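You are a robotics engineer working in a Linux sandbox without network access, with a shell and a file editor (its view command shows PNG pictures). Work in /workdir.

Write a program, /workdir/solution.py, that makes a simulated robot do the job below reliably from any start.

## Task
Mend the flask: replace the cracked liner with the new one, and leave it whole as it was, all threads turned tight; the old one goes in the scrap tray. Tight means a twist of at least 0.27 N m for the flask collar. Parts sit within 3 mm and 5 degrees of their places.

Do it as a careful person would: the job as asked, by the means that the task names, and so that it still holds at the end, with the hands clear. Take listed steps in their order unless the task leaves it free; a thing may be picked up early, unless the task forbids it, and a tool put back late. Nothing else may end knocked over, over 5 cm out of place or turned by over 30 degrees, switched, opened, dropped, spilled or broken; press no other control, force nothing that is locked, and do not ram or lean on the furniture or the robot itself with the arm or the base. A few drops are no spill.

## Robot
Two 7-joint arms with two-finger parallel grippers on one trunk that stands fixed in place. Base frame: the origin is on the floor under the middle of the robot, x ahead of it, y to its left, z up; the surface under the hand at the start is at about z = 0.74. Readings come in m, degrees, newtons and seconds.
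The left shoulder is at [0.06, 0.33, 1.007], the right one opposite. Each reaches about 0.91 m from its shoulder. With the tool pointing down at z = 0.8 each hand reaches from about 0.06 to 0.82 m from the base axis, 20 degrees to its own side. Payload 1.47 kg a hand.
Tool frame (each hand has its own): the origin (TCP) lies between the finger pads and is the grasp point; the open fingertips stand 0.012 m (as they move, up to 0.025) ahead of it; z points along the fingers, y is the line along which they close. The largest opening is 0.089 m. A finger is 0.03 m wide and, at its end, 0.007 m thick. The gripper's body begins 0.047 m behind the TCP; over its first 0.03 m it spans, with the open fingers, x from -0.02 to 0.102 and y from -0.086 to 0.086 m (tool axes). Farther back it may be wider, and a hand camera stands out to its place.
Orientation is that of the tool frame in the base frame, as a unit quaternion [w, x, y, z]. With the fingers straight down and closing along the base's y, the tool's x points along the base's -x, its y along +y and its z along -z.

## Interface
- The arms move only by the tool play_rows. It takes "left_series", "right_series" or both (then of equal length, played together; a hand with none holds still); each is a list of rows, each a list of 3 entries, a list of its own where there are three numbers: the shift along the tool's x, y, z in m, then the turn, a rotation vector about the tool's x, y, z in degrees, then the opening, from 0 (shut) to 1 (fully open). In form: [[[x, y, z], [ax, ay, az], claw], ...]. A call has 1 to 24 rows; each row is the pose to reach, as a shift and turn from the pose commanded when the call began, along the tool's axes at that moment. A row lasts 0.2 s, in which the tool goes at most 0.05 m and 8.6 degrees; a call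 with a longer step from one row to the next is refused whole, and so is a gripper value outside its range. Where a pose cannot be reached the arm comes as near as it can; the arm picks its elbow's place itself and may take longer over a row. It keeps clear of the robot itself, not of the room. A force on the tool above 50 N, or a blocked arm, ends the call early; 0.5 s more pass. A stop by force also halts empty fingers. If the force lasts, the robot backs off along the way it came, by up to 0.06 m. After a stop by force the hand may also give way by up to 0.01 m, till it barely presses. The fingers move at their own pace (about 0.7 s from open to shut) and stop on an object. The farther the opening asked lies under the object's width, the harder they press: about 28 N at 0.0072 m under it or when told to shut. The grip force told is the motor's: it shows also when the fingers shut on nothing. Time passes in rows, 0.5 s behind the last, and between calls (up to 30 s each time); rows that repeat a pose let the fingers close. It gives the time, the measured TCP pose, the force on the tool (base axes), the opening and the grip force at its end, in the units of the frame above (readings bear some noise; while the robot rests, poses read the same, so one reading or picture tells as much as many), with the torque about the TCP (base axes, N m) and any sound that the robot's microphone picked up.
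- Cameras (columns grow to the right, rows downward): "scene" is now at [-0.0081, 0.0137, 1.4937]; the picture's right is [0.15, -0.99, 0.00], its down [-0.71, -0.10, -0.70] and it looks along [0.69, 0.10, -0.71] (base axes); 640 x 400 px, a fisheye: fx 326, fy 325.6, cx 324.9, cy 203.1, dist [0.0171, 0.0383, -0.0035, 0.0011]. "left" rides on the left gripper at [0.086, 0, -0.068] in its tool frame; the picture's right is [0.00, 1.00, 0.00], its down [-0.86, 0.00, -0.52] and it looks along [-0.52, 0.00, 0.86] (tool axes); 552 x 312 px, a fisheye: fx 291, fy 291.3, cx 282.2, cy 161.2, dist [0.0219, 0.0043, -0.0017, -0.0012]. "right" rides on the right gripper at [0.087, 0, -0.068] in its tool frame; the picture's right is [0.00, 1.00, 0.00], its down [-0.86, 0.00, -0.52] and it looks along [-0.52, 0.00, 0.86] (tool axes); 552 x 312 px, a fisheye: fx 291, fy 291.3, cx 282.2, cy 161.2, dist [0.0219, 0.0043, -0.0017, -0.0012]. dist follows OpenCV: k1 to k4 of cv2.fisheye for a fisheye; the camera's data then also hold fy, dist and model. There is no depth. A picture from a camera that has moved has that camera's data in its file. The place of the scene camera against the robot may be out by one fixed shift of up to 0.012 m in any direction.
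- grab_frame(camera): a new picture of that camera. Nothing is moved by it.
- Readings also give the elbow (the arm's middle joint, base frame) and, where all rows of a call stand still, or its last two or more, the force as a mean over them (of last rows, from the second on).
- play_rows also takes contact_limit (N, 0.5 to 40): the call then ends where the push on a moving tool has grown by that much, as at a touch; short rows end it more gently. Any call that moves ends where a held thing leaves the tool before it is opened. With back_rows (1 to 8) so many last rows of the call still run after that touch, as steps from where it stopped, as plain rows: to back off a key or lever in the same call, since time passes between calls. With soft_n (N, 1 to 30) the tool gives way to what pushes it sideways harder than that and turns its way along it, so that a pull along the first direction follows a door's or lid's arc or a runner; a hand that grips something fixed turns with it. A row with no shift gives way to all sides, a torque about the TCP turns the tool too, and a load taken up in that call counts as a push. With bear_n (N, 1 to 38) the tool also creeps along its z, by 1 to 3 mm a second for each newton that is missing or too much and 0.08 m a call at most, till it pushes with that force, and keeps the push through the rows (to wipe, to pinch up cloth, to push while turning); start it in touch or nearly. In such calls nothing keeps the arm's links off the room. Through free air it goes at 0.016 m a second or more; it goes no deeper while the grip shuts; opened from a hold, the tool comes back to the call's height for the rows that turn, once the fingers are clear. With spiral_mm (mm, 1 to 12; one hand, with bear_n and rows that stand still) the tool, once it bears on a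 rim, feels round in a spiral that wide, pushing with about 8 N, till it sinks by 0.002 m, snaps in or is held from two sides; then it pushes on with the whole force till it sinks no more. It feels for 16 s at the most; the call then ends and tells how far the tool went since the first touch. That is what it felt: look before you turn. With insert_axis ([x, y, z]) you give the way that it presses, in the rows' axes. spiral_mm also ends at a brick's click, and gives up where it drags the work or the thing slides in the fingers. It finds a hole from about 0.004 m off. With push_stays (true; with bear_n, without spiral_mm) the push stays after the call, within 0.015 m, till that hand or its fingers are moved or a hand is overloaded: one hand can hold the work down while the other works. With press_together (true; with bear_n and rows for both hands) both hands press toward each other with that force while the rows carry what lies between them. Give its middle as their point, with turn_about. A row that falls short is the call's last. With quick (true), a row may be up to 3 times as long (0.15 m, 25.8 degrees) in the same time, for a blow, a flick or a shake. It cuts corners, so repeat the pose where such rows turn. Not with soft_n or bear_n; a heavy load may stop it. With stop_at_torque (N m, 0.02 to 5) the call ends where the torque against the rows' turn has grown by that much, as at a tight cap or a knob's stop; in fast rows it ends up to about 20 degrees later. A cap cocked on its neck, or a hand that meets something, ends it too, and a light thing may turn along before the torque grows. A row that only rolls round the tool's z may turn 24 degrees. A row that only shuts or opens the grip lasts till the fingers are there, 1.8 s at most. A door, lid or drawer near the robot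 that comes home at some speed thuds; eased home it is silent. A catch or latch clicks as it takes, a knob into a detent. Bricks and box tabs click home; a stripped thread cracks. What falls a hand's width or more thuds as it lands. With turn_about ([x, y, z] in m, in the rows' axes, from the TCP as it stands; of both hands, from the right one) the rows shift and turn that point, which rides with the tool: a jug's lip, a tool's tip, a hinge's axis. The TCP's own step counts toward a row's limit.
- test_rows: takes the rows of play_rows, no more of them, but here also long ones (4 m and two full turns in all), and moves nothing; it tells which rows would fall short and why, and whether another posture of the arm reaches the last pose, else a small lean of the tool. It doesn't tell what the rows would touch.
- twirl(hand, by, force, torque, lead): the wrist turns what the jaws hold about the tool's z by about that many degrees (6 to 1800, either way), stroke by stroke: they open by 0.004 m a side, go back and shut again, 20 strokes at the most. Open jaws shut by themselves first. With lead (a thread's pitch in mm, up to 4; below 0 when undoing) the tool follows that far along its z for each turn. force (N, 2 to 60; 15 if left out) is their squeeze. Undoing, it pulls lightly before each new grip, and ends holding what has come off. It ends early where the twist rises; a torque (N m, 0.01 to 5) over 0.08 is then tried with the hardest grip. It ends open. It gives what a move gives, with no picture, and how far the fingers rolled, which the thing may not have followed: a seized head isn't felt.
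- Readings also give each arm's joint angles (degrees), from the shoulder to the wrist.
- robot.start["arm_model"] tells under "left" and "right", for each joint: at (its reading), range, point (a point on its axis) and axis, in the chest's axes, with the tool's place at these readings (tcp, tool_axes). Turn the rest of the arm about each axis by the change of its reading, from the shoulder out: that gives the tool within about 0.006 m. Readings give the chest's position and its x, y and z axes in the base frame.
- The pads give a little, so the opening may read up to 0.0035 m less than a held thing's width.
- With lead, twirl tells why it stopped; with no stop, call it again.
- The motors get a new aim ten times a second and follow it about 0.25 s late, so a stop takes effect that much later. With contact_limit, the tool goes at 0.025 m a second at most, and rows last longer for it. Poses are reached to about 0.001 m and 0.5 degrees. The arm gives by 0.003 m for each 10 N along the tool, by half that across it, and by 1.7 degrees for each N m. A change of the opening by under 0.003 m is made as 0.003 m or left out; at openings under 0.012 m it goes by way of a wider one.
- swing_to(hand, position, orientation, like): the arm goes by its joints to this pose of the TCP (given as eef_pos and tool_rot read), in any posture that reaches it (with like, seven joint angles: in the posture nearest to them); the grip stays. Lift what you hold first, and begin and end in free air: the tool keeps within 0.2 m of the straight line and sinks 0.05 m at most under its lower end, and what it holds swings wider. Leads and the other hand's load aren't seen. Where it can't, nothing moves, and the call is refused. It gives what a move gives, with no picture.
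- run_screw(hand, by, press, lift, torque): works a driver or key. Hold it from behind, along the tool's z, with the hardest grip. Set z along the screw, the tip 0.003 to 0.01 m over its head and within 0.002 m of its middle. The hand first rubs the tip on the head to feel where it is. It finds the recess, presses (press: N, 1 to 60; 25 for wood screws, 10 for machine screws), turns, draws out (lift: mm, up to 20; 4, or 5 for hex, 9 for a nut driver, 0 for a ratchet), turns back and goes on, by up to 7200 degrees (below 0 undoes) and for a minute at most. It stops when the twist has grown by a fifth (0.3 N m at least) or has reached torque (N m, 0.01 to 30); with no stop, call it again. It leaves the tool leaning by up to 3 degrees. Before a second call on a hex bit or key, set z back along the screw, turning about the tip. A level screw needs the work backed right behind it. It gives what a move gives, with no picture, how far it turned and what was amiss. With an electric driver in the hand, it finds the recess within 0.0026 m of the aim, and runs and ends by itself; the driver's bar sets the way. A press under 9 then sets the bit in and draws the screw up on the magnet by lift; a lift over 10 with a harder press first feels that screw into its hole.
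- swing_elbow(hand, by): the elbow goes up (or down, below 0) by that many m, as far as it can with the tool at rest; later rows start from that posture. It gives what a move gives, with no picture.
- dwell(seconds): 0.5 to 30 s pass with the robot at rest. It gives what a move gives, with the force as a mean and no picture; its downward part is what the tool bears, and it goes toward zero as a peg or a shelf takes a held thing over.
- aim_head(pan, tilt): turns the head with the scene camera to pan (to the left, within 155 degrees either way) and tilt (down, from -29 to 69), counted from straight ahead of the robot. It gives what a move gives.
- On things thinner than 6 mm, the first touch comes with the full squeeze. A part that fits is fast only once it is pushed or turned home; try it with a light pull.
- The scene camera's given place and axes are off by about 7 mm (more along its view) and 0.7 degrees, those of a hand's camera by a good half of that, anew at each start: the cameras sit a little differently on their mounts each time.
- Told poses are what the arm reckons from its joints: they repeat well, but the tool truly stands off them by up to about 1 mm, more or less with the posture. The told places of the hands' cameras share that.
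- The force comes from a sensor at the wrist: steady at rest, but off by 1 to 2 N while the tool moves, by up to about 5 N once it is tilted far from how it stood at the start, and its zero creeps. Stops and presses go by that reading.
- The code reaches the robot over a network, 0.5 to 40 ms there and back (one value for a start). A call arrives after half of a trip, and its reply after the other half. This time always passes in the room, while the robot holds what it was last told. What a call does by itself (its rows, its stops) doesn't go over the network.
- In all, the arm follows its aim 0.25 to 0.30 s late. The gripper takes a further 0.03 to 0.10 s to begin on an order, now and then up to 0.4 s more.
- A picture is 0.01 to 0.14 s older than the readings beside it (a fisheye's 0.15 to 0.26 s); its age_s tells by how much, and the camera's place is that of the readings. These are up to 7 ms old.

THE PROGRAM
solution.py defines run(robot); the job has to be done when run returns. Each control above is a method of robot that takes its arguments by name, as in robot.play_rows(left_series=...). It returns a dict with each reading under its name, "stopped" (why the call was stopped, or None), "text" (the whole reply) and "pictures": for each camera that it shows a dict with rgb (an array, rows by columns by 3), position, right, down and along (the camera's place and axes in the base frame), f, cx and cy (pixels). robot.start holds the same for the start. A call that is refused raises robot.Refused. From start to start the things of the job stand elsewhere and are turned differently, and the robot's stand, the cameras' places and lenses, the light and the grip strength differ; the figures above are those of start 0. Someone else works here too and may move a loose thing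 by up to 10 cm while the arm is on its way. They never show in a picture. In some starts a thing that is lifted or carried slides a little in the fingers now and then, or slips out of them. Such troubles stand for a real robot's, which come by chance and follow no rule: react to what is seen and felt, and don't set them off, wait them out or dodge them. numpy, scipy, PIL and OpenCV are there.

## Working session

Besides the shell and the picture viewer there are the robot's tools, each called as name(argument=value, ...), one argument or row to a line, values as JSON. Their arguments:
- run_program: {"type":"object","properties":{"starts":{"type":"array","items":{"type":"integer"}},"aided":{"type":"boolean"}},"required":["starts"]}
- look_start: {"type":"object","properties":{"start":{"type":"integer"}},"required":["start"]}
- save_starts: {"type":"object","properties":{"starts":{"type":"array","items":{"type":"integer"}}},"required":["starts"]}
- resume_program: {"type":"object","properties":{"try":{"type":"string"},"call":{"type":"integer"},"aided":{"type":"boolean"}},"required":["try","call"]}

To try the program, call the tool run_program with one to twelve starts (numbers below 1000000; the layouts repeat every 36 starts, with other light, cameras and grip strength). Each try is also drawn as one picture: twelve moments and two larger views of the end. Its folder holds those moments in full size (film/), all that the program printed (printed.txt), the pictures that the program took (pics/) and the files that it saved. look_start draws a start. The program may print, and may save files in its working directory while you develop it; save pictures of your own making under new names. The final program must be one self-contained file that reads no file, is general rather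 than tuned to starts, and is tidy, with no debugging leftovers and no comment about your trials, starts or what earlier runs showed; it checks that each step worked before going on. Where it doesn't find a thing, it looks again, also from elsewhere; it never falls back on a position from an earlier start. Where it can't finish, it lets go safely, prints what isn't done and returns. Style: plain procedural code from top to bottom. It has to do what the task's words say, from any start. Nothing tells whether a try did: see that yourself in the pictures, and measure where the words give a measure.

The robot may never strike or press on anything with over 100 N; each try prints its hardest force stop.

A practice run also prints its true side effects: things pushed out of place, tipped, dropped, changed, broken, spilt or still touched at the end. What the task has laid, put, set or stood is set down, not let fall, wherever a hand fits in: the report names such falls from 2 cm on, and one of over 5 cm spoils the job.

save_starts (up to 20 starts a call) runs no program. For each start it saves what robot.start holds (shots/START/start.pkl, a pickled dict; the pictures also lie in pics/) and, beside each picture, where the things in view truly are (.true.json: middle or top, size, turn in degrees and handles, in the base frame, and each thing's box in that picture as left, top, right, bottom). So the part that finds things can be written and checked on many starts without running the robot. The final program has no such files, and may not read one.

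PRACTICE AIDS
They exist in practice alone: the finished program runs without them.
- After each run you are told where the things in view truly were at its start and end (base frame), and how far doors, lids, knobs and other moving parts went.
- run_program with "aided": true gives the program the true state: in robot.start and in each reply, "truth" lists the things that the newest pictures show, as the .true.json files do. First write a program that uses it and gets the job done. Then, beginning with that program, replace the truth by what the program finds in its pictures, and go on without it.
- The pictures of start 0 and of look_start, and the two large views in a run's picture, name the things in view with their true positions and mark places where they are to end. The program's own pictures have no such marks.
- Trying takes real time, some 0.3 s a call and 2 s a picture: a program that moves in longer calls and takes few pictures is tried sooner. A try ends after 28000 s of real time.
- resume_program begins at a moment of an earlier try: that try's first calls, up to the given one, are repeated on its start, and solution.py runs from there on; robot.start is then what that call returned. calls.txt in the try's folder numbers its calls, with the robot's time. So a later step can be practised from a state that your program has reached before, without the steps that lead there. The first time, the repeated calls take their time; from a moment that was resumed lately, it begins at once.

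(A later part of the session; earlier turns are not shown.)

View /workdir/runs/022_start1/film.png

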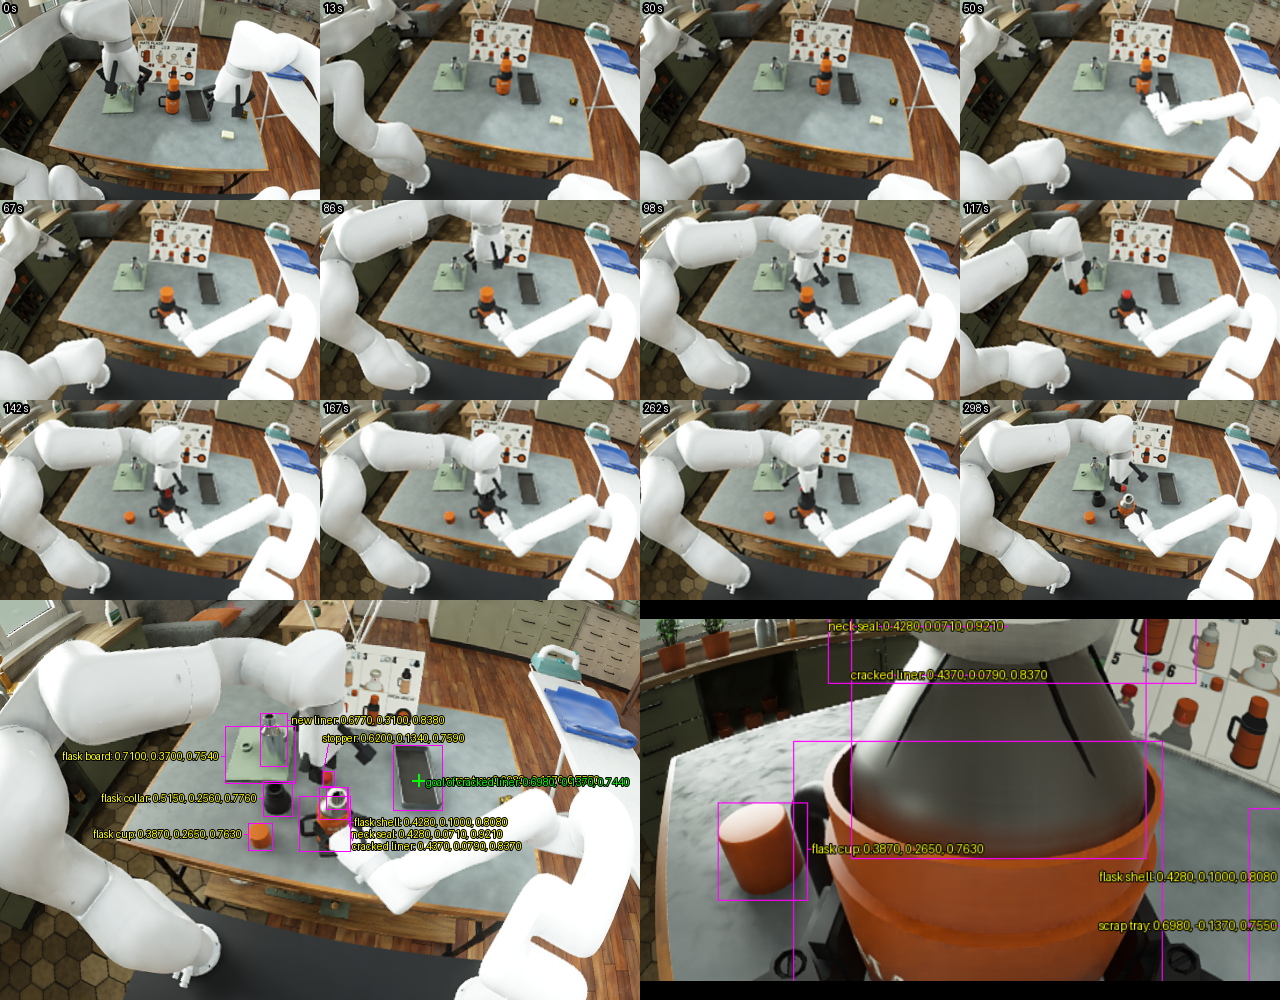

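```bash
cd /workdir && cut -c1-200 runs/012_start0/printed.txt | head -24
```

```text
 t 220.9 left [0.4594, 0.0805, 1.0001] [0.001, -0.172, 0.985, -0.002] F [0.1, 0.1, -0.9] T [-0.01, 0.01, -0.01] w 0.0886 0.1 q [78.8, -1.5, -46.3, 112.7, -1.2, 68.2, -127.2] stop None
 t 221.8 L [0.4588, 0.0816, 0.9209] F [0.3, -0.4, -0.2] T [0.07, 0.03, 0.0] w 0.0556 0.1 q7 -130.8 | R F [-1.0, -0.9, -3.1] T [-0.04, 0.04, 0.03]
ask 0.050 t 223.8 L [0.4588, 0.0808, 0.9206] F [0.1, -0.2, -0.3] T [0.05, 0.01, 0.0] w 0.0497 0.1 q7 -130.8 | R F [-1.1, -0.9, -3.1] T [-0.03, 0.04, 0.02]
ask 0.046 t 226.0 L [0.4588, 0.0807, 0.9206] F [-0.2, -0.6, -0.1] T [0.05, -0.04, 0.0] w 0.0455 0.5 q7 -130.8 | R F [-0.9, -0.8, -3.1] T [-0.07, 0.05, 0.06]
ask 0.042 t 228.3 L [0.4583, 0.0807, 0.9208] F [0.2, -0.5, -0.1] T [0.02, -0.03, 0.0] w 0.0448 7.8 q7 -130.7 | R F [-1.2, -0.6, -3.0] T [-0.08, 0.05, 0.04]
ask 0.038 t 230.2 L [0.4584, 0.0807, 0.9208] F [0.3, -0.4, -0.1] T [0.05, 0.02, 0.01] w 0.0448 23.5 q7 -130.7 | R F [-1.2, -0.7, -3.2] T [-0.08, 0.04, 0.03]
ask 0.000 t 231.9 L [0.4584, 0.0807, 0.9208] F [0.1, -0.2, 0.0] T [0.01, -0.01, 0.0] w 0.0448 23.5 q7 -130.7 | R F [-1.1, -0.6, -3.2] T [-0.08, 0.03, 0.02]
 t 233.1 L [0.4589, 0.0801, 0.9243] F [0.3, -0.4, -0.3] T [0.07, 0.02, -0.01] w 0.0448 23.7 q7 -130.6 | R F [-1.3, -1.1, -2.6] T [-0.08, 0.09, 0.02]
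 t 234.2 L [0.4587, 0.0813, 0.9266] F [0.1, -0.3, -0.3] T [0.03, -0.01, 0.01] w 0.0448 23.7 q7 -130.4 | R F [-1.3, -1.1, -2.9] T [-0.07, 0.05, 0.04]
 t 235.3 L [0.4591, 0.0799, 0.9299] F [-0.1, 0.0, -0.4] T [0.01, -0.02, 0.0] w 0.0448 23.9 q7 -130.2 | R F [-1.2, -1.2, -2.9] T [-0.06, 0.06, 0.04]
 t 236.5 L [0.459, 0.081, 0.9331] F [0.3, -0.1, -0.6] T [0.02, 0.04, 0.0] w 0.0448 23.2 q7 -130.0 | R F [-1.3, -1.2, -2.7] T [-0.07, 0.08, 0.04]
 t 237.6 L [0.4594, 0.0799, 0.9361] F [0.0, 0.0, -0.1] T [0.01, 0.0, -0.01] w 0.0448 23.4 q7 -129.9 | R F [-1.2, -1.1, -2.6] T [-0.08, 0.09, 0.04]
 t 238.7 L [0.4591, 0.0809, 0.9387] F [-0.2, -0.6, -0.4] T [0.11, -0.04, -0.01] w 0.0448 23.2 q7 -129.7 | R F [-1.4, -1.2, -3.0] T [-0.05, 0.05, 0.02]
    neck seal [0.46, 0.081, 0.943] [0.045, 0.043, 0.012] -105.0 2 [0.936, 0.95]
    cracked liner [0.46, 0.08, 0.837] [0.066, 0.066, 0.178] -104.0 0 [0.748, 0.927]
    neck seal [0.382, 0.18, 0.763] [0.045, 0.043, 0.012] -102.0 1 [0.756, 0.769]
STOP stopped in row 11 (left hand): the force on the tool changed by as much as was asked; the commanded pose now lies on the row's line, as far along as the tool got
 t 245.5 L [0.3803, 0.179, 0.7737] F [0.1, -0.2, -0.5] T [0.04, -0.01, 0.0] w 0.022 25.8 q7 -139.1 | R F [-1.0, -1.2, -2.4] T [-0.1, 0.11, 0.07]
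       ["stopped in row 11 (left hand): the force on the tool changed by as much as was asked; the commanded pose now lies on the row's line, as far along as the tool got"]
    neck seal [0.382, 0.179, 0.746] [0.045, 0.043, 0.012] -100.0 0 [0.74, 0.752]
 t 254.1 L [0.4585, 0.0808, 0.927] F [0.1, -0.1, 0.2] T [0.0, -0.03, 0.0] w 0.0329 27.9 q7 -130.3 | R F [-1.2, -0.3, -2.9] T [-0.11, 0.09, -0.01]
 t 255.2 L [0.4586, 0.0797, 0.9295] F [-0.1, -0.1, -2.2] T [0.09, 0.03, 0.0] w 0.0329 27.7 q7 -130.1 | R F [-0.7, -0.7, -0.8] T [-0.08, 0.06, 0.0]
 t 256.3 L [0.4593, 0.081, 0.9325] F [-0.7, -0.1, -2.4] T [0.02, -0.04, -0.01] w 0.0329 28.0 q7 -130.2 | R F [-0.7, -0.4, -1.0] T [-0.06, 0.04, -0.01]
 t 257.4 L [0.4595, 0.0799, 0.9363] F [-0.4, -0.1, -2.0] T [0.13, 0.04, 0.0] w 0.0329 28.2 q7 -129.9 | R F [-0.5, -0.9, -1.0] T [-0.08, 0.07, 0.0]
```

```bash
cd /workdir; ls; wc -l src/*.py dev/hooks.py dev/shim.py; cat build.sh; cat src/a_head.py src/b_parts.py src/c_vision.py
```

```text
build.sh
dev
pics
runs
shots
solution.py
src
start0
tmp
   33 src/a_head.py
   28 src/b_parts.py
  234 src/c_vision.py
  109 src/d_find.py
  138 src/e_move.py
   86 src/f_plan.py
  373 src/g_job.py
   15 dev/hooks.py
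   59 dev/shim.py
 1075 total
#!/bin/bash
# build.sh dev|nosave|final
cd /workdir
cat src/[a-z]_*.py > solution.py
if [ "$1" != final ]; then
  { echo; [ "$1" = nosave ] && echo "SAVE = False" || echo "SAVE = True"; echo "_HOOKS = r'''"; cat dev/hooks.py; echo "'''"; cat dev/shim.py; } >> solution.py
fi
python3 -c "import ast;ast.parse(open('solution.py').read())" && wc -l solution.py
"""Mend the flask: swap its cracked liner for the new one.

The right hand holds the shell from the side at a clear work spot. The left hand takes the flask apart and builds it
up again. Parts are found by fitting their outlines, as bodies of revolution, to the edges in the pictures.
"""
from types import SimpleNamespace

import cv2
import numpy as np
from scipy import ndimage
from scipy.optimize import least_squares
from scipy.spatial.transform import Rotation

UP = np.array([0.0, 0.0, 1.0])
TABLE = 0.740
TRAY, TRAY_RIM = (0.125, 0.06), 0.768     # half length and width, height of the rim
CELL = 0.004
SHOULDER = {'left': np.array([0.06, 0.33, 1.007]), 'right': np.array([0.06, -0.33, 1.007])}
WIDE = 0.0889                             # the grippers' full opening
SIDE_GRIP = TABLE + 0.080                 # the fingers pass between the handle's bars at this height
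SIDE_POSTURE = [-28, 76, 60, 130, 153, 62, 125]   # right arm with its wrist housing turned up, off the table
LEAN = 30                                 # the left hand leans by this much to reach the liners


class Stuck(Exception):
    """The job cannot go on."""


class Lost(Exception):
    """What the hand held has left it."""


now = SimpleNamespace()

# Each part as it sits in the whole flask, in mm: the profile's corners (radius, height over the flask's foot,
# 1 for a crease that shows as an edge), further circles that show, and circles on which its colour shows.
PARTS = {
    'shell': dict(profile=[(43, 0, 1), (43, 5, 1), (40, 6, 1), (40, 122, 1), (38, 122.1, 1), (38, 136, 1)],
                  circles=[(35, 136)], colour='orange', skin=[(40, 40), (40, 105)]),
    'liner': dict(profile=[(30, 8, 0), (32.7, 12, 0), (32.7, 135, 0), (16.5, 162, 0), (16.5, 187, 1)],
                  circles=[(12.5, 187)], colour=None, skin=[]),
    'seal': dict(profile=[(22.3, 158, 1), (22.3, 170, 1)],
                 circles=[(17.3, 170)], colour='cream', skin=[(20, 170)]),
    'collar': dict(profile=[(41, 122, 1), (41, 140, 0), (39, 148, 0), (34, 160, 0), (24, 176, 1), (24, 194, 1)],
                   circles=[(16, 194)], colour='black', skin=[(36, 156), (20, 194)]),
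    'stopper': dict(profile=[(11, 174, 1), (12.5, 194, 0), (20, 194.1, 1), (20, 209, 0), (17, 212, 0)],
                    circles=[], colour='red', skin=[(12, 212), (20, 203)]),
    'cup': dict(profile=[(28.3, 176, 1), (27.5, 220, 0), (25.5, 222, 0)],
                circles=[], colour='orange', skin=[(15, 222), (28, 200)]),
}
WHOLE = ['shell', 'collar', 'cup']

# For each loose thing: its part, the grasp point's height over the flask's foot and the width between the fingers.
THINGS = {
    'cup': ('cup', 0.209, 0.0553),
    'stopper': ('stopper', 0.2205, 0.0392),
    'collar': ('collar', 0.202, 0.048),
    'seal': ('seal', 0.1835, 0.0427),
    'old liner': ('liner', 0.191, 0.0329),
    'new liner': ('liner', 0.191, 0.0329),
}


# ---------------------------------------------------------------- geometry

def unit(v):
    return v / np.linalg.norm(v, axis=-1, keepdims=True)


def heading(degrees):
    return np.array([np.cos(np.radians(degrees)), np.sin(np.radians(degrees)), 0.0])


def bearing(v):
    return np.degrees(np.arctan2(v[1], v[0]))


def frame(z, x):
    """Rotation matrix with this z axis and an x axis as near as can be to the one given."""
    z = unit(np.asarray(z, float))
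    x = unit(x - z * (x @ z))
    return np.column_stack([x, np.cross(z, x), z])


def turn(degrees):
    return Rotation.from_rotvec(degrees, degrees=True).as_matrix()


def at_height(p, z):
    return np.array([p[0], p[1], z], float)


def apart(a, b):
    return np.hypot(a[0] - b[0], a[1] - b[1])


# ---------------------------------------------------------------- pictures

def develop(picture, tool=None, width=None):
    """A picture with its edge images. A hand's picture also keeps where the fingers were."""
    rgb = cv2.GaussianBlur(picture['rgb'].astype(np.float32), (0, 0), 0.9)
    gx, gy = cv2.Sobel(rgb, -1, 1, 0) / 8, cv2.Sobel(rgb, -1, 0, 1) / 8
    tensor = np.dstack([(gx * gx).sum(2), (gx * gy).sum(2), (gy * gy).sum(2)])
    energy = tensor[..., 0] + tensor[..., 2]
    noise = 6 + 6 * np.percentile(energy, 30)
    grain = np.dstack([tensor[..., 0] - tensor[..., 2], 2 * tensor[..., 1]]) / (energy + noise)[..., None]
    return SimpleNamespace(
        rgb=rgb, tensor=tensor, noise=noise, grain=grain, tool=tool, width=width,
        eye=np.array(picture['position'], float),
        axes=unit(np.array([picture['right'], picture['down'], picture['along']], float)),
        focal=np.array([picture['f'], picture['fy']]), centre=np.array([picture['cx'], picture['cy']]),
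        dist=picture['dist'])


def remounted(view, error):
    """The view with its camera shifted (m) and turned (degrees) along its own axes."""
    return SimpleNamespace(**{**vars(view), 'eye': view.eye + error[:3] @ view.axes,
                              'axes': turn(error[3:6]).T @ view.axes})


def pixels(view, points):
    c = (points - view.eye) @ view.axes.T
    r = np.hypot(c[..., 0], c[..., 1]) + 1e-12
    angle = np.arctan2(r, c[..., 2])
    a2, k = angle * angle, view.dist
    scale = angle * (1 + a2 * (k[0] + a2 * (k[1] + a2 * (k[2] + a2 * k[3])))) / r
    return view.centre + view.focal * c[..., :2] * scale[..., None]


def sample(image, uv):
    flat = np.zeros((-(-uv[..., 0].size // 512) * 512, 2), np.float32)
    flat[:uv[..., 0].size] = uv.reshape(-1, 2)
    values = cv2.remap(image, flat.reshape(-1, 512, 2), None, cv2.INTER_LINEAR)
    return values.reshape(len(flat), -1)[:uv[..., 0].size].reshape(uv.shape[:-1] + (-1,))


def in_sight(view, points):
    """Which points lie in the picture and not behind the camera's own fingers."""
    uv = pixels(view, points)
    seen = ((uv > 2) & (uv < np.array(view.rgb.shape[1::-1]) - 3)).all(-1)
    if view.tool is not None:
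        p, eye = (points - view.tool[0]) @ view.tool[1], (view.eye - view.tool[0]) @ view.tool[1]
        for x in (0.016, 0.0, -0.016):
            share = (eye[0] - x) / np.maximum(eye[0] - p[..., 0], 1e-6)
            q = eye + share[..., None] * (p - eye)
            seen &= ~((share < 1.05) & (np.abs(q[..., 1]) > view.width / 2 - 0.0015) & (np.abs(q[..., 1]) < 0.08)
                      & (q[..., 2] < finger_reach(view.width) + 0.003))
    return seen


def finger_reach(width):
    """How far the fingertips stand ahead of the grasp point."""
    return np.interp(width, [0.03, 0.04, 0.055, 0.08, 0.089], [0.025, 0.024, 0.022, 0.0154, 0.012])


def is_colour(rgb, colour):
    red, green, blue = np.moveaxis(rgb, -1, 0)
    high, low = rgb.max(-1), rgb.min(-1)
    if colour == 'orange':
        return (red > 1.25 * green) & (green > 1.15 * blue) & (red > 40)
    if colour == 'red':
        return (red > 1.4 * green) & (green < 1.35 * blue + 5) & (red > 30)
    if colour == 'cream':
        return (low > 80) & (low > 0.65 * high)
    return (high < 110) & (high - low < 30)


# ---------------------------------------------------------------- outlines

def circle(radius, height, spacing=0.003):
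    phi = np.linspace(0, 2 * np.pi, max(12, int(2 * np.pi * radius / spacing)), endpoint=False)
    cos, sin = np.cos(phi), np.sin(phi)
    return np.column_stack([radius * cos, radius * sin, height + 0 * phi]), np.column_stack([-sin, cos, 0 * phi])


def hidden_by(names, points, eye):
    """Which points, given in the parts' own frame, lie behind these parts."""
    way = unit(eye - points)
    steps = np.array([1.5, 3, 5, 8, 11, 15, 20, 26, 33, 41, 50, 60, 75, 90, 110, 135, 160]) / 1000
    q = points[:, None] + steps[:, None] * way[:, None]
    hidden = np.zeros(len(points), bool)
    for name in names:
        r, h = np.array(PARTS[name]['profile'])[:, :2].T / 1000
        hidden |= (np.hypot(q[..., 0], q[..., 1]) < np.interp(q[..., 2], h, r, 0, 0) - 0.0003).any(1)
    return hidden


def outline(names, origin, axis, eye, others=()):
    """Points on the edges that these parts show from the eye, the edges' directions, and points of known colour."""
    basis = frame(axis, eye - origin + 1e-6)
    local_eye = (eye - origin) @ basis
    away, _, high = local_eye
    edges, skins = [], []
    for name in names:
        part = PARTS[name]
        corners = np.array(part['profile'])
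        r, h = corners[:, 0] / 1000, corners[:, 1] / 1000
        dr, dh = np.diff(r, prepend=0, append=0), np.diff(h, prepend=h[0], append=h[-1])
        for i in range(len(r)):
            p, t = circle(r[i], h[i])
            facing = [dh[j] * (away * t[:, 1] - r[i]) - dr[j] * (high - h[i]) > 0 for j in (i, i + 1)]
            keep = (facing[0] | facing[1]) if corners[i, 2] else (facing[0] != facing[1])
            edges.append((p[keep], t[keep]))
            cos = (r[i] + dr[i] / dh[i] * (high - h[i])) / away if i else 1
            if abs(cos) < 1:
                count = round(np.hypot(dr[i], dh[i]) / 0.003)
                back = (np.arange(count) + 0.5) / max(count, 1)
                for sin in (np.sqrt(1 - cos * cos), -np.sqrt(1 - cos * cos)):
                    step = np.array([dr[i] * cos, dr[i] * sin, dh[i]])
                    p = np.array([r[i] * cos, r[i] * sin, h[i]]) - back[:, None] * step
                    edges.append((p, np.tile(unit(step), (count, 1))))
        edges += [circle(a / 1000, b / 1000) for a, b in part['circles']]
        for a, b in part['skin']:
            p = circle(a / 1000, b / 1000, 0.008)[0]
            p = p[~hidden_by([*names, *others], p, local_eye)]
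            skins.append((part['colour'], origin + p @ basis.T))
    points, tangents = (np.concatenate(v) for v in zip(*edges))
    shown = ~hidden_by([*names, *others], points, local_eye)
    return origin + points[shown] @ basis.T, tangents[shown] @ basis.T, skins


def normals_in(view, points, tangents):
    uv = pixels(view, points)
    along = unit(pixels(view, points + 1e-4 * tangents) - uv + 1e-9)
    return uv, np.stack([-along[..., 1], along[..., 0]], -1)


def match(view, shape, shifts=np.zeros((1, 3)), blur=0.0):
    """How well an outline lies on the picture's edges and colours, from 0 to 1, at each of these shifts."""
    points, tangents, skins = shape
    moved = points + shifts[:, None]
    seen = in_sight(view, moved)
    n = normals_in(view, points, tangents)[1]
    grain = sample(blurred_grain(view, blur), pixels(view, moved))
    agreement = grain[..., 0] * (n[:, 0] ** 2 - n[:, 1] ** 2) + grain[..., 1] * 2 * n[:, 0] * n[:, 1]
    score = (agreement * seen).sum(1) / np.maximum(seen.sum(1), 0.55 * len(points))
    right, shown = np.ones(len(shifts)), np.ones(len(shifts))
    for colour, skin in skins:
        if len(skin):
            moved = skin + shifts[:, None]
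            seen = in_sight(view, moved)
            right += (is_colour(sample(view.rgb, pixels(view, moved)), colour) & seen).sum(1)
            shown += seen.sum(1)
    return score * np.minimum(1, 1.5 * right / shown)


def blurred_grain(view, blur):
    if not blur:
        return view.grain
    if getattr(view, 'blur', None) != blur:
        view.blur, view.soft_grain = blur, cv2.GaussianBlur(view.grain, (0, 0), blur)
    return view.soft_grain


def nearest_edges(view, points, tangents, reach):
    """For each outline point: the pixel of the edge that lies across it within reach, its normal and a weight."""
    uv, n = normals_in(view, points, tangents)
    offsets = np.arange(-reach - 1, reach + 1.01, 0.5)
    t = sample(view.tensor, uv[:, None] + offsets[:, None] * n[:, None])
    across = t[..., 0] * n[:, :1] ** 2 + 2 * t[..., 1] * n[:, :1] * n[:, 1:] + t[..., 2] * n[:, 1:] ** 2
    clear = np.maximum(2 * across - t[..., 0] - t[..., 2], 0) / (t[..., 0] + t[..., 2] + 2 * view.noise)
    strength = np.sqrt(np.maximum(across, 0))
    before, here, after = strength[:, :-2], strength[:, 1:-1], strength[:, 2:]
    merit = ((here > before) & (here >= after)) * clear[:, 1:-1] * here ** 0.3 * np.exp(-(offsets[1:-1] / reach) ** 2)
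    best = (np.arange(len(uv)), merit.argmax(1))
    bend = np.minimum(before[best] - 2 * here[best] + after[best], -1e-6)
    offset = offsets[1:-1][best[1]] + np.clip(0.25 * (before[best] - after[best]) / bend, -0.5, 0.5)
    weight = clear[:, 1:-1][best] * (merit[best] > 0) * in_sight(view, points)
    return uv + offset[:, None] * n, n, weight


def fit(scene, spread, reaches=(6, 4, 2.5, 2)):
    """Adjusts parameters, which start at zero and are expected within spread, till the outlines lie on edges.

    scene(parameters) gives a list of (view, part names, origin, axis, names of parts that may hide them).
    """
    spread = np.array(spread, float)
    x = np.zeros(len(spread))
    for reach in reaches:
        found = []
        for view, names, origin, axis, others in scene(x * spread):
            points, tangents, _ = outline(names, origin, axis, view.eye, others)
            local = (points - origin) @ frame(axis, view.eye - origin + 1e-6)
            found.append((local, *nearest_edges(view, points, tangents, reach)))

        def misses(x):
            out = [x]
            for (view, _, origin, axis, _), (local, uv, n, weight) in zip(scene(x * spread), found):
                points = origin + local @ frame(axis, view.eye - origin + 1e-6).T
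                miss = ((pixels(view, points) - uv) * n).sum(1) / (0.25 * reach)
                out.append(np.sign(miss) * np.sqrt(weight * np.log1p(miss * miss)))
            return np.concatenate(out)

        x = least_squares(misses, x, method='lm', max_nfev=12 * (len(x) + 1)).x
    return x * spread
```

```bash
cd /workdir; cat src/d_find.py src/e_move.py src/f_plan.py
```

```text
# ---------------------------------------------------------------- finding things

def settle(views, names, origin):
    """The place of upright parts, refined from a close guess, and how well they match there."""
    shift = fit(lambda s: [(v, names, origin + [*s, 0], UP, ()) for v in views], [0.02, 0.02], (5, 3, 2))
    origin = origin + [*shift, 0]
    return origin, best_views([match(v, outline(names, origin, UP, v.eye)) for v in views])[0]


def best_views(scores):
    """The mean over the better half of the views, since not every view shows every place."""
    return np.sort(scores, axis=0)[len(scores) // 2:].mean(0)


def search(views, names, middle, radius):
    """The best place for upright parts within radius of middle, and how well they match there."""
    top = middle + UP * np.mean([PARTS[n]['profile'][-1][1] for n in names]) / 1000
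    step = 2.5 * np.mean([np.linalg.norm(v.eye - top) / v.focal[0] for v in views])
    cell = step * (np.mgrid[:13, :13, :1].reshape(3, -1).T - [6, 6, 0])
    count = int(np.ceil(radius / (13 * step) - 0.5))
    found = []
    for tile in 13 * step * np.mgrid[-count:count + 1, -count:count + 1, :1].reshape(3, -1).T:
        if np.linalg.norm(tile) < radius + 9 * step:
            scores = best_views([match(v, outline(names, middle + tile, UP, v.eye), cell, 1.5) for v in views])
            found.append((scores.max(), middle + tile + cell[scores.argmax()]))
    found.sort(key=lambda f: -f[0])
    return max((settle(views, names, origin) for _, origin in found[:4]), key=lambda f: f[1])


def mounting_error(views, names, origins):
    """How a hand camera truly sits, from differently turned views of standing parts; and where these stand."""
    middle = np.mean(origins, axis=0)
    marks = [outline(names, origin, UP, v.eye)[0] - origin for v, origin in zip(views, origins)]
    spread = np.array([0.004] * 3 + [0.5] * 3 + [0.02] * 2)

    def misses(x):
        x = x * spread
        return np.concatenate([x / spread] + [
            (pixels(remounted(v, x), middle + [*x[6:], 0] + m[::8]) - pixels(v, origin + m[::8])).ravel() / 3
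            for v, origin, m in zip(views, origins, marks)])

    rough = least_squares(misses, np.zeros(8)).x * spread
    x = rough + fit(lambda d: [(remounted(v, rough + d), names, middle + [*(rough + d)[6:], 0], UP, ()) for v in views],
                    spread, (5, 3, 2, 2))
    return x[:6], middle + [*x[6:], 0]


def handle_bearing(sightings):
    """The direction in which the handle points, from (view, flask origin) pairs."""
    path = np.array([(0.046, 0.028), (0.074, 0.028), (0.081, 0.036), (0.081, 0.099), (0.074, 0.107), (0.046, 0.107)])
    bearings = np.arange(0, 360, 3)
    scores = np.zeros(len(bearings))
    for view, origin in sightings:
        for i, degrees in enumerate(bearings):
            corners = path[:, :1] * heading(degrees) + path[:, 1:] * UP
            bars = [np.linspace(corners[k], corners[k + 1], n) for k, n in ((0, 6), (2, 14), (4, 6))]
            line, along = np.concatenate(bars), np.concatenate([np.tile(unit(b[1] - b[0]), (len(b), 1)) for b in bars])
            shown = ~hidden_by(WHOLE, line, view.eye - origin)
            line, along = origin + line[shown], along[shown]
            if len(line):
                side = 0.006 * unit(np.cross(along, view.eye - line))
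                shape = np.concatenate([line + side, line - side]), np.tile(along, (2, 1)), [('black', line)]
                scores[i] += shown.mean() * match(view, shape, blur=1.0)[0]
    return bearings[ndimage.gaussian_filter1d(scores, 1, mode='wrap').argmax()]


def ground_grid(z):
    """Points of the level plane in front of the robot, a map cell apart."""
    x, y = np.mgrid[0.1:1.05:CELL, -0.6:0.9:CELL]
    return np.dstack([x, y, z + 0 * x])


def find_tray(view, near):
    """The middle of the tray, the bearing of its long side and how well it matches."""
    grid = ground_grid(TRAY_RIM)
    seen = in_sight(view, grid)
    rgb = sample(view.rgb, pixels(view, grid))
    gx, gy = cv2.Sobel(rgb, -1, 0, 1) / 8, cv2.Sobel(rgb, -1, 1, 0) / 8
    xx, xy, yy = (gx * gx).sum(2), (gx * gy).sum(2), (gy * gy).sum(2)
    grain = [(g * seen / (xx + yy + 4 * view.noise)).astype(np.float32) for g in (xx - yy, 2 * xy)]
    dark = (is_colour(rgb, 'black') & seen).astype(np.float32)
    u, v = np.mgrid[-36:37, -36:37] * CELL
    best = None, None, -1
    for degrees in range(-90, 90, 3):
        cos, sin = heading(degrees)[:2]
        a, b = np.abs(u * cos + v * sin) - TRAY[0], np.abs(v * cos - u * sin) - TRAY[1]
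        ends, sides = [np.exp(-((c + 0.003) / 0.005) ** 2) * (d < -0.01) for c, d in ((a, b), (b, a))]
        inside = (np.maximum(a, b) < -0.025) * 1.0
        along = grain[0] * (cos * cos - sin * sin) + grain[1] * 2 * cos * sin
        score = (0.4 * cv2.filter2D(along, -1, ends / ends.sum()) - 0.6 * cv2.filter2D(along, -1, sides / sides.sum()))
        score = score * (0.5 + 0.5 * cv2.filter2D(dark, -1, inside / inside.sum()))
        score = score * (np.linalg.norm((grid - near)[..., :2], axis=-1) < 0.45)
        if score.max() > best[2]:
            best = grid[np.unravel_index(score.argmax(), score.shape)], degrees, score.max()
    return best


def bare_table(view, near):
    """The map cells that this picture shows as bare table: the largest plain patch around a point on it."""
    grid = ground_grid(TABLE)
    uv = pixels(view, grid)
    soft = cv2.GaussianBlur(np.log(view.rgb + 10), (0, 0), 1.0)
    slope = np.sqrt((cv2.Sobel(soft, -1, 1, 0) ** 2 + cv2.Sobel(soft, -1, 0, 1) ** 2).mean(2)) / 8
    plain = (sample(cv2.dilate(slope, np.ones((2, 2))), uv)[..., 0] < 0.022) & in_sight(view, grid)
    patches = ndimage.label(ndimage.binary_opening(plain, iterations=2))[0]
    around = patches[np.linalg.norm((grid - near)[..., :2], axis=-1) < 0.25]
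    return patches == np.bincount(around[around > 0], minlength=2).argmax()


# ---------------------------------------------------------------- moving

def tool(hand):
    w, x, y, z = now.reading[hand + '_tool_rot']
    return np.array(now.reading[hand + '_eef_pos'], float), Rotation.from_quat([x, y, z, w]).as_matrix()


def width(hand):
    return now.reading[hand + '_gripper_width']


def pointing(degrees, lean=0):
    """Fingers down, with the camera on the side of this bearing; leaning lifts the fingertips toward that side."""
    return frame(heading(degrees) * np.sin(np.radians(lean)) - UP * np.cos(np.radians(lean)), heading(degrees))


def sideways(degrees, lift=0):
    """Fingers level, or lifted by an angle, and the camera on top, for a hand that comes from this bearing."""
    return frame(UP * np.tan(np.radians(lift)) - heading(degrees), UP)


def outward(p, hand='left'):
    return bearing(p - SHOULDER[hand])


def wrap(degrees):
    return (degrees + 180) % 360 - 180


def move(hand, p, R=None, step=0.04, touch=None, **options):
    """Moves the tool straight to a pose, ending at a touch of so many newtons. Tells whether it got there."""
    p0, R0 = now.aim[hand]
    R = R0 if R is None else R
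    shift, spin = (p - p0) @ R0, Rotation.from_matrix(R0.T @ R).as_rotvec(degrees=True)
    count = int(np.ceil(max(np.linalg.norm(shift) / step, np.linalg.norm(spin) / 7.5, 1) - 1e-6))
    shares = np.arange(1, min(count, 24) + 1) / count
    rows = [[(shift * s).tolist(), (spin * s).tolist(), now.opening[hand] / WIDE] for s in shares]
    if touch:
        options['contact_limit'] = touch
    now.reading = now.robot.play_rows(**{hand + '_series': rows}, **options)
    share = shares[-1]
    if now.reading['stopped'] and shift @ shift > 1e-8:
        share = (tool(hand)[0] - p0) @ (p - p0) / (shift @ shift)
    now.aim[hand] = p0 + share * (p - p0), R0 @ turn(spin * share)
    astray = np.linalg.norm(tool(hand)[0] - now.aim[hand][0]) > 0.012
    if astray:
        now.aim[hand] = tool(hand)
    if now.held[hand] and has_left(hand):
        now.held[hand] = None
        raise Lost
    if now.reading['stopped'] or astray:
        return False
    return count <= 24 or move(hand, p, R, step, **options)


def has_left(hand):
    return 'left the' in (now.reading['stopped'] or '') or width(hand) < now.held[hand].width - 0.008


def shift_by(hand, offset, **options):
    return move(hand, now.aim[hand][0] + offset, **options)


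def rise_to(z, **options):
    p = now.aim['left'][0]
    return p[2] >= z or move('left', at_height(p, z), **options)


def arm_pose(hand, joints):
    """The tool's position and orientation at these joint angles."""
    start = now.robot.start
    model = start['arm_model'][hand]
    turns = turn(unit(np.array(model['axis'])) * (joints - np.array(model['at']))[:, None])
    p, R = np.array(start['chest position']), np.array(start['chest axes']).T
    for point, Q in zip(np.array(model['point']), turns):
        p, R = p + R @ (point - Q @ point), R @ Q
    return p + R @ model['tcp'], R @ np.array(model['tool_axes']).T


def posture(hand, p, R, like=None):
    """Joint angles near to like that reach a pose, or None."""
    if like is None:
        like = [-outward(p), -10, 0, 110, 0, 70, wrap(bearing(R[:, 0]) - outward(p))]
    low, high = (np.array(now.robot.start['arm_model'][hand]['range']) + [8, -8]).T
    like = np.clip(like, low + 1, high - 1)

    def misses(joints):
        q, Q = arm_pose(hand, joints)
        return np.concatenate([1000 * (q - p), 300 * Rotation.from_matrix(Q @ R.T).as_rotvec(), 0.01 * (joints - like)])

    result = least_squares(misses, like, bounds=(low, high), max_nfev=60)
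    return result.x if np.linalg.norm(result.fun[:6]) < 1 else None


def swing(hand, p, R, like=None):
    """Takes an empty hand through free air to a pose, in a posture well inside the joints' ranges."""
    joints = posture(hand, p, R, like)
    if joints is None:
        return False
    x, y, z, w = Rotation.from_matrix(R).as_quat().tolist()
    try:
        now.reading = now.robot.swing_to(hand=hand, position=[float(v) for v in p], orientation=[w, x, y, z],
                                         like=joints.tolist())
    except now.robot.Refused:
        return False
    now.aim[hand] = tool(hand) if now.reading['stopped'] else (np.array(p, float), R)
    return not now.reading['stopped']


def travel(p, R):
    """Takes the left hand across to a pose, turning it the way round that its wrist allows."""
    p0, R0 = now.aim['left']
    start, end = (outward(a) + wrap(bearing(b[:, 0]) - outward(a)) for a, b in ((p0, R0), (p, R)))
    if not now.held['left'] and swing('left', p, R):
        return
    halfway = abs(end - start) < 120 or move('left', (p0 + p) / 2, turn(UP * (end - start) / 2) @ R0, step=0.03)
    if not (halfway and move('left', p, R, step=0.03)):
        raise Stuck('the left hand could not get to where it was needed')


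def grip(hand, opening):
    now.opening[hand] = min(opening, WIDE)
    now.reading = now.robot.play_rows(**{hand + '_series': [[[0, 0, 0], [0, 0, 0], now.opening[hand] / WIDE]]})


def release(hand, opening):
    now.held[hand] = None
    grip(hand, opening)


def look(camera):
    now.reading = now.robot.dwell(seconds=0.5)
    picture = now.robot.grab_frame(camera=camera)['pictures'][camera]
    if camera == 'scene':
        return develop(picture)
    return remounted(develop(picture, tool(camera), width(camera)), now.mount[camera])


# ---------------------------------------------------------------- choosing places

def extent(thing):
    """The radius of a loose thing and the heights of its foot and top over its origin."""
    profile = np.array(PARTS[THINGS[thing][0]]['profile']) / 1000
    return profile[:, 0].max(), profile[0, 1], profile[-1, 1]


def from_tray(points):
    along = heading(now.tray[1])
    offset = points - now.tray[0]
    return np.hypot(np.maximum(np.abs(offset @ along) - TRAY[0], 0),
                    np.maximum(np.abs(offset @ np.cross(UP, along)) - TRAY[1], 0))


def from_line(points, a, b):
    way = (b - a)[:2]
    offset = (points - a)[..., :2]
    share = np.clip(offset @ way / (way @ way + 1e-9), 0, 1)
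    return np.linalg.norm(offset - share[..., None] * way, axis=-1)


def bare_spots(radius):
    """Points of the table with at least this much bare table around them."""
    return ground_grid(TABLE)[::2, ::2][ndimage.distance_transform_edt(now.bare)[::2, ::2] * CELL > radius]


def obstacles(but):
    """What stands about, with the right hand, as upright cylinders (place, radius, top)."""
    things = [(origin, extent(t)[0], origin[2] + extent(t)[2]) for t, origin in now.places.items() if t != but]
    arm = [(now.flask + s * heading(now.side), r, TABLE + 0.19)
           for s, r in ((0, 0.055), (0.06, 0.09), (0.13, 0.07), (0.2, 0.07), (0.27, 0.07))]
    return things + arm + [(now.flask + 0.08 * heading(now.handle), 0.015, TABLE + 0.115)]


def hand_bearing(thing, origin):
    """The bearing for the left hand's camera that leaves most room for taking a thing here, and that room."""
    z = origin[2] + THINGS[thing][1]
    rolls = np.arange(-140, 141, 10)
    angles = np.radians(outward(origin) + rolls)
    room = np.full(len(rolls), 0.04)
    for place, radius, top in obstacles(thing):
        dx, dy = (place - origin)[:2]
        x, y = dx * np.cos(angles) + dy * np.sin(angles), np.abs(dy * np.cos(angles) - dx * np.sin(angles))
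        boxes = [(-0.016, 0.016, 0.07)] + [(-0.05, 0.05, 0.088), (0, 0.11, 0.035)] * int(top > z + 0.03)
        for low, high, half in boxes:
            room = np.minimum(room, np.hypot(x - np.clip(x, low, high), np.maximum(y - half, 0)) - radius)
    best = (room - 2e-5 * np.abs(rolls + 40)).argmax()
    return outward(origin) + rolls[best], room[best]


def work_spot(home):
    """A clear place for the flask that both hands reach well."""
    spots = bare_spots(0.055)
    spots = spots[(spots[:, 0] > 0.36) & (from_tray(spots) > 0.09)
                  & (np.linalg.norm((spots - now.places['new liner'])[:, :2], axis=1) > 0.19)]
    cost = np.linalg.norm(spots - [0.44, 0.08, TABLE], axis=1)
    if not len(spots) or cost.min() > 0.15:
        raise Stuck('there is no clear spot to work at')
    return spots[cost.argmin()]


def parking_spot(thing):
    """The origin at which to stand a thing: on bare table near the flask, with room for the hand."""
    radius, foot, _ = extent(thing)
    tall = THINGS[thing][0] == 'liner'
    spots = bare_spots(max(radius + 0.025, 0.05))
    reach = np.linalg.norm((spots - SHOULDER['left'])[:, :2], axis=1)
    spots = spots[(reach > (0.40 if tall else 0.27)) & (reach < (0.72 if tall else 0.60))]
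    room = np.linalg.norm((spots - now.flask)[:, :2], axis=1) - 0.19
    for other, origin in now.places.items():
        if other != thing:
            gap = 0.17 if tall or THINGS[other][0] == 'liner' else radius + extent(other)[0] + 0.045
            room = np.minimum(room, np.linalg.norm((spots - origin)[:, :2], axis=1) - gap)
    if tall:
        room = np.minimum(room, from_line(spots, now.flask, now.home) - 0.17)
        if 'new liner' in now.places and thing != 'new liner':
            room = np.minimum(room, from_line(spots, now.flask, now.places['new liner']) - 0.13)
    cost = np.linalg.norm(spots - now.flask, axis=1) + 20 * np.maximum(-room, 0)
    for i in np.argsort(cost)[:400]:
        origin = spots[i] - UP * foot
        if room[i] > -0.03 and (tall or hand_bearing(thing, origin)[1] > 0.02):
            return origin
    raise Stuck('there is no room to put the %s down' % thing)
```

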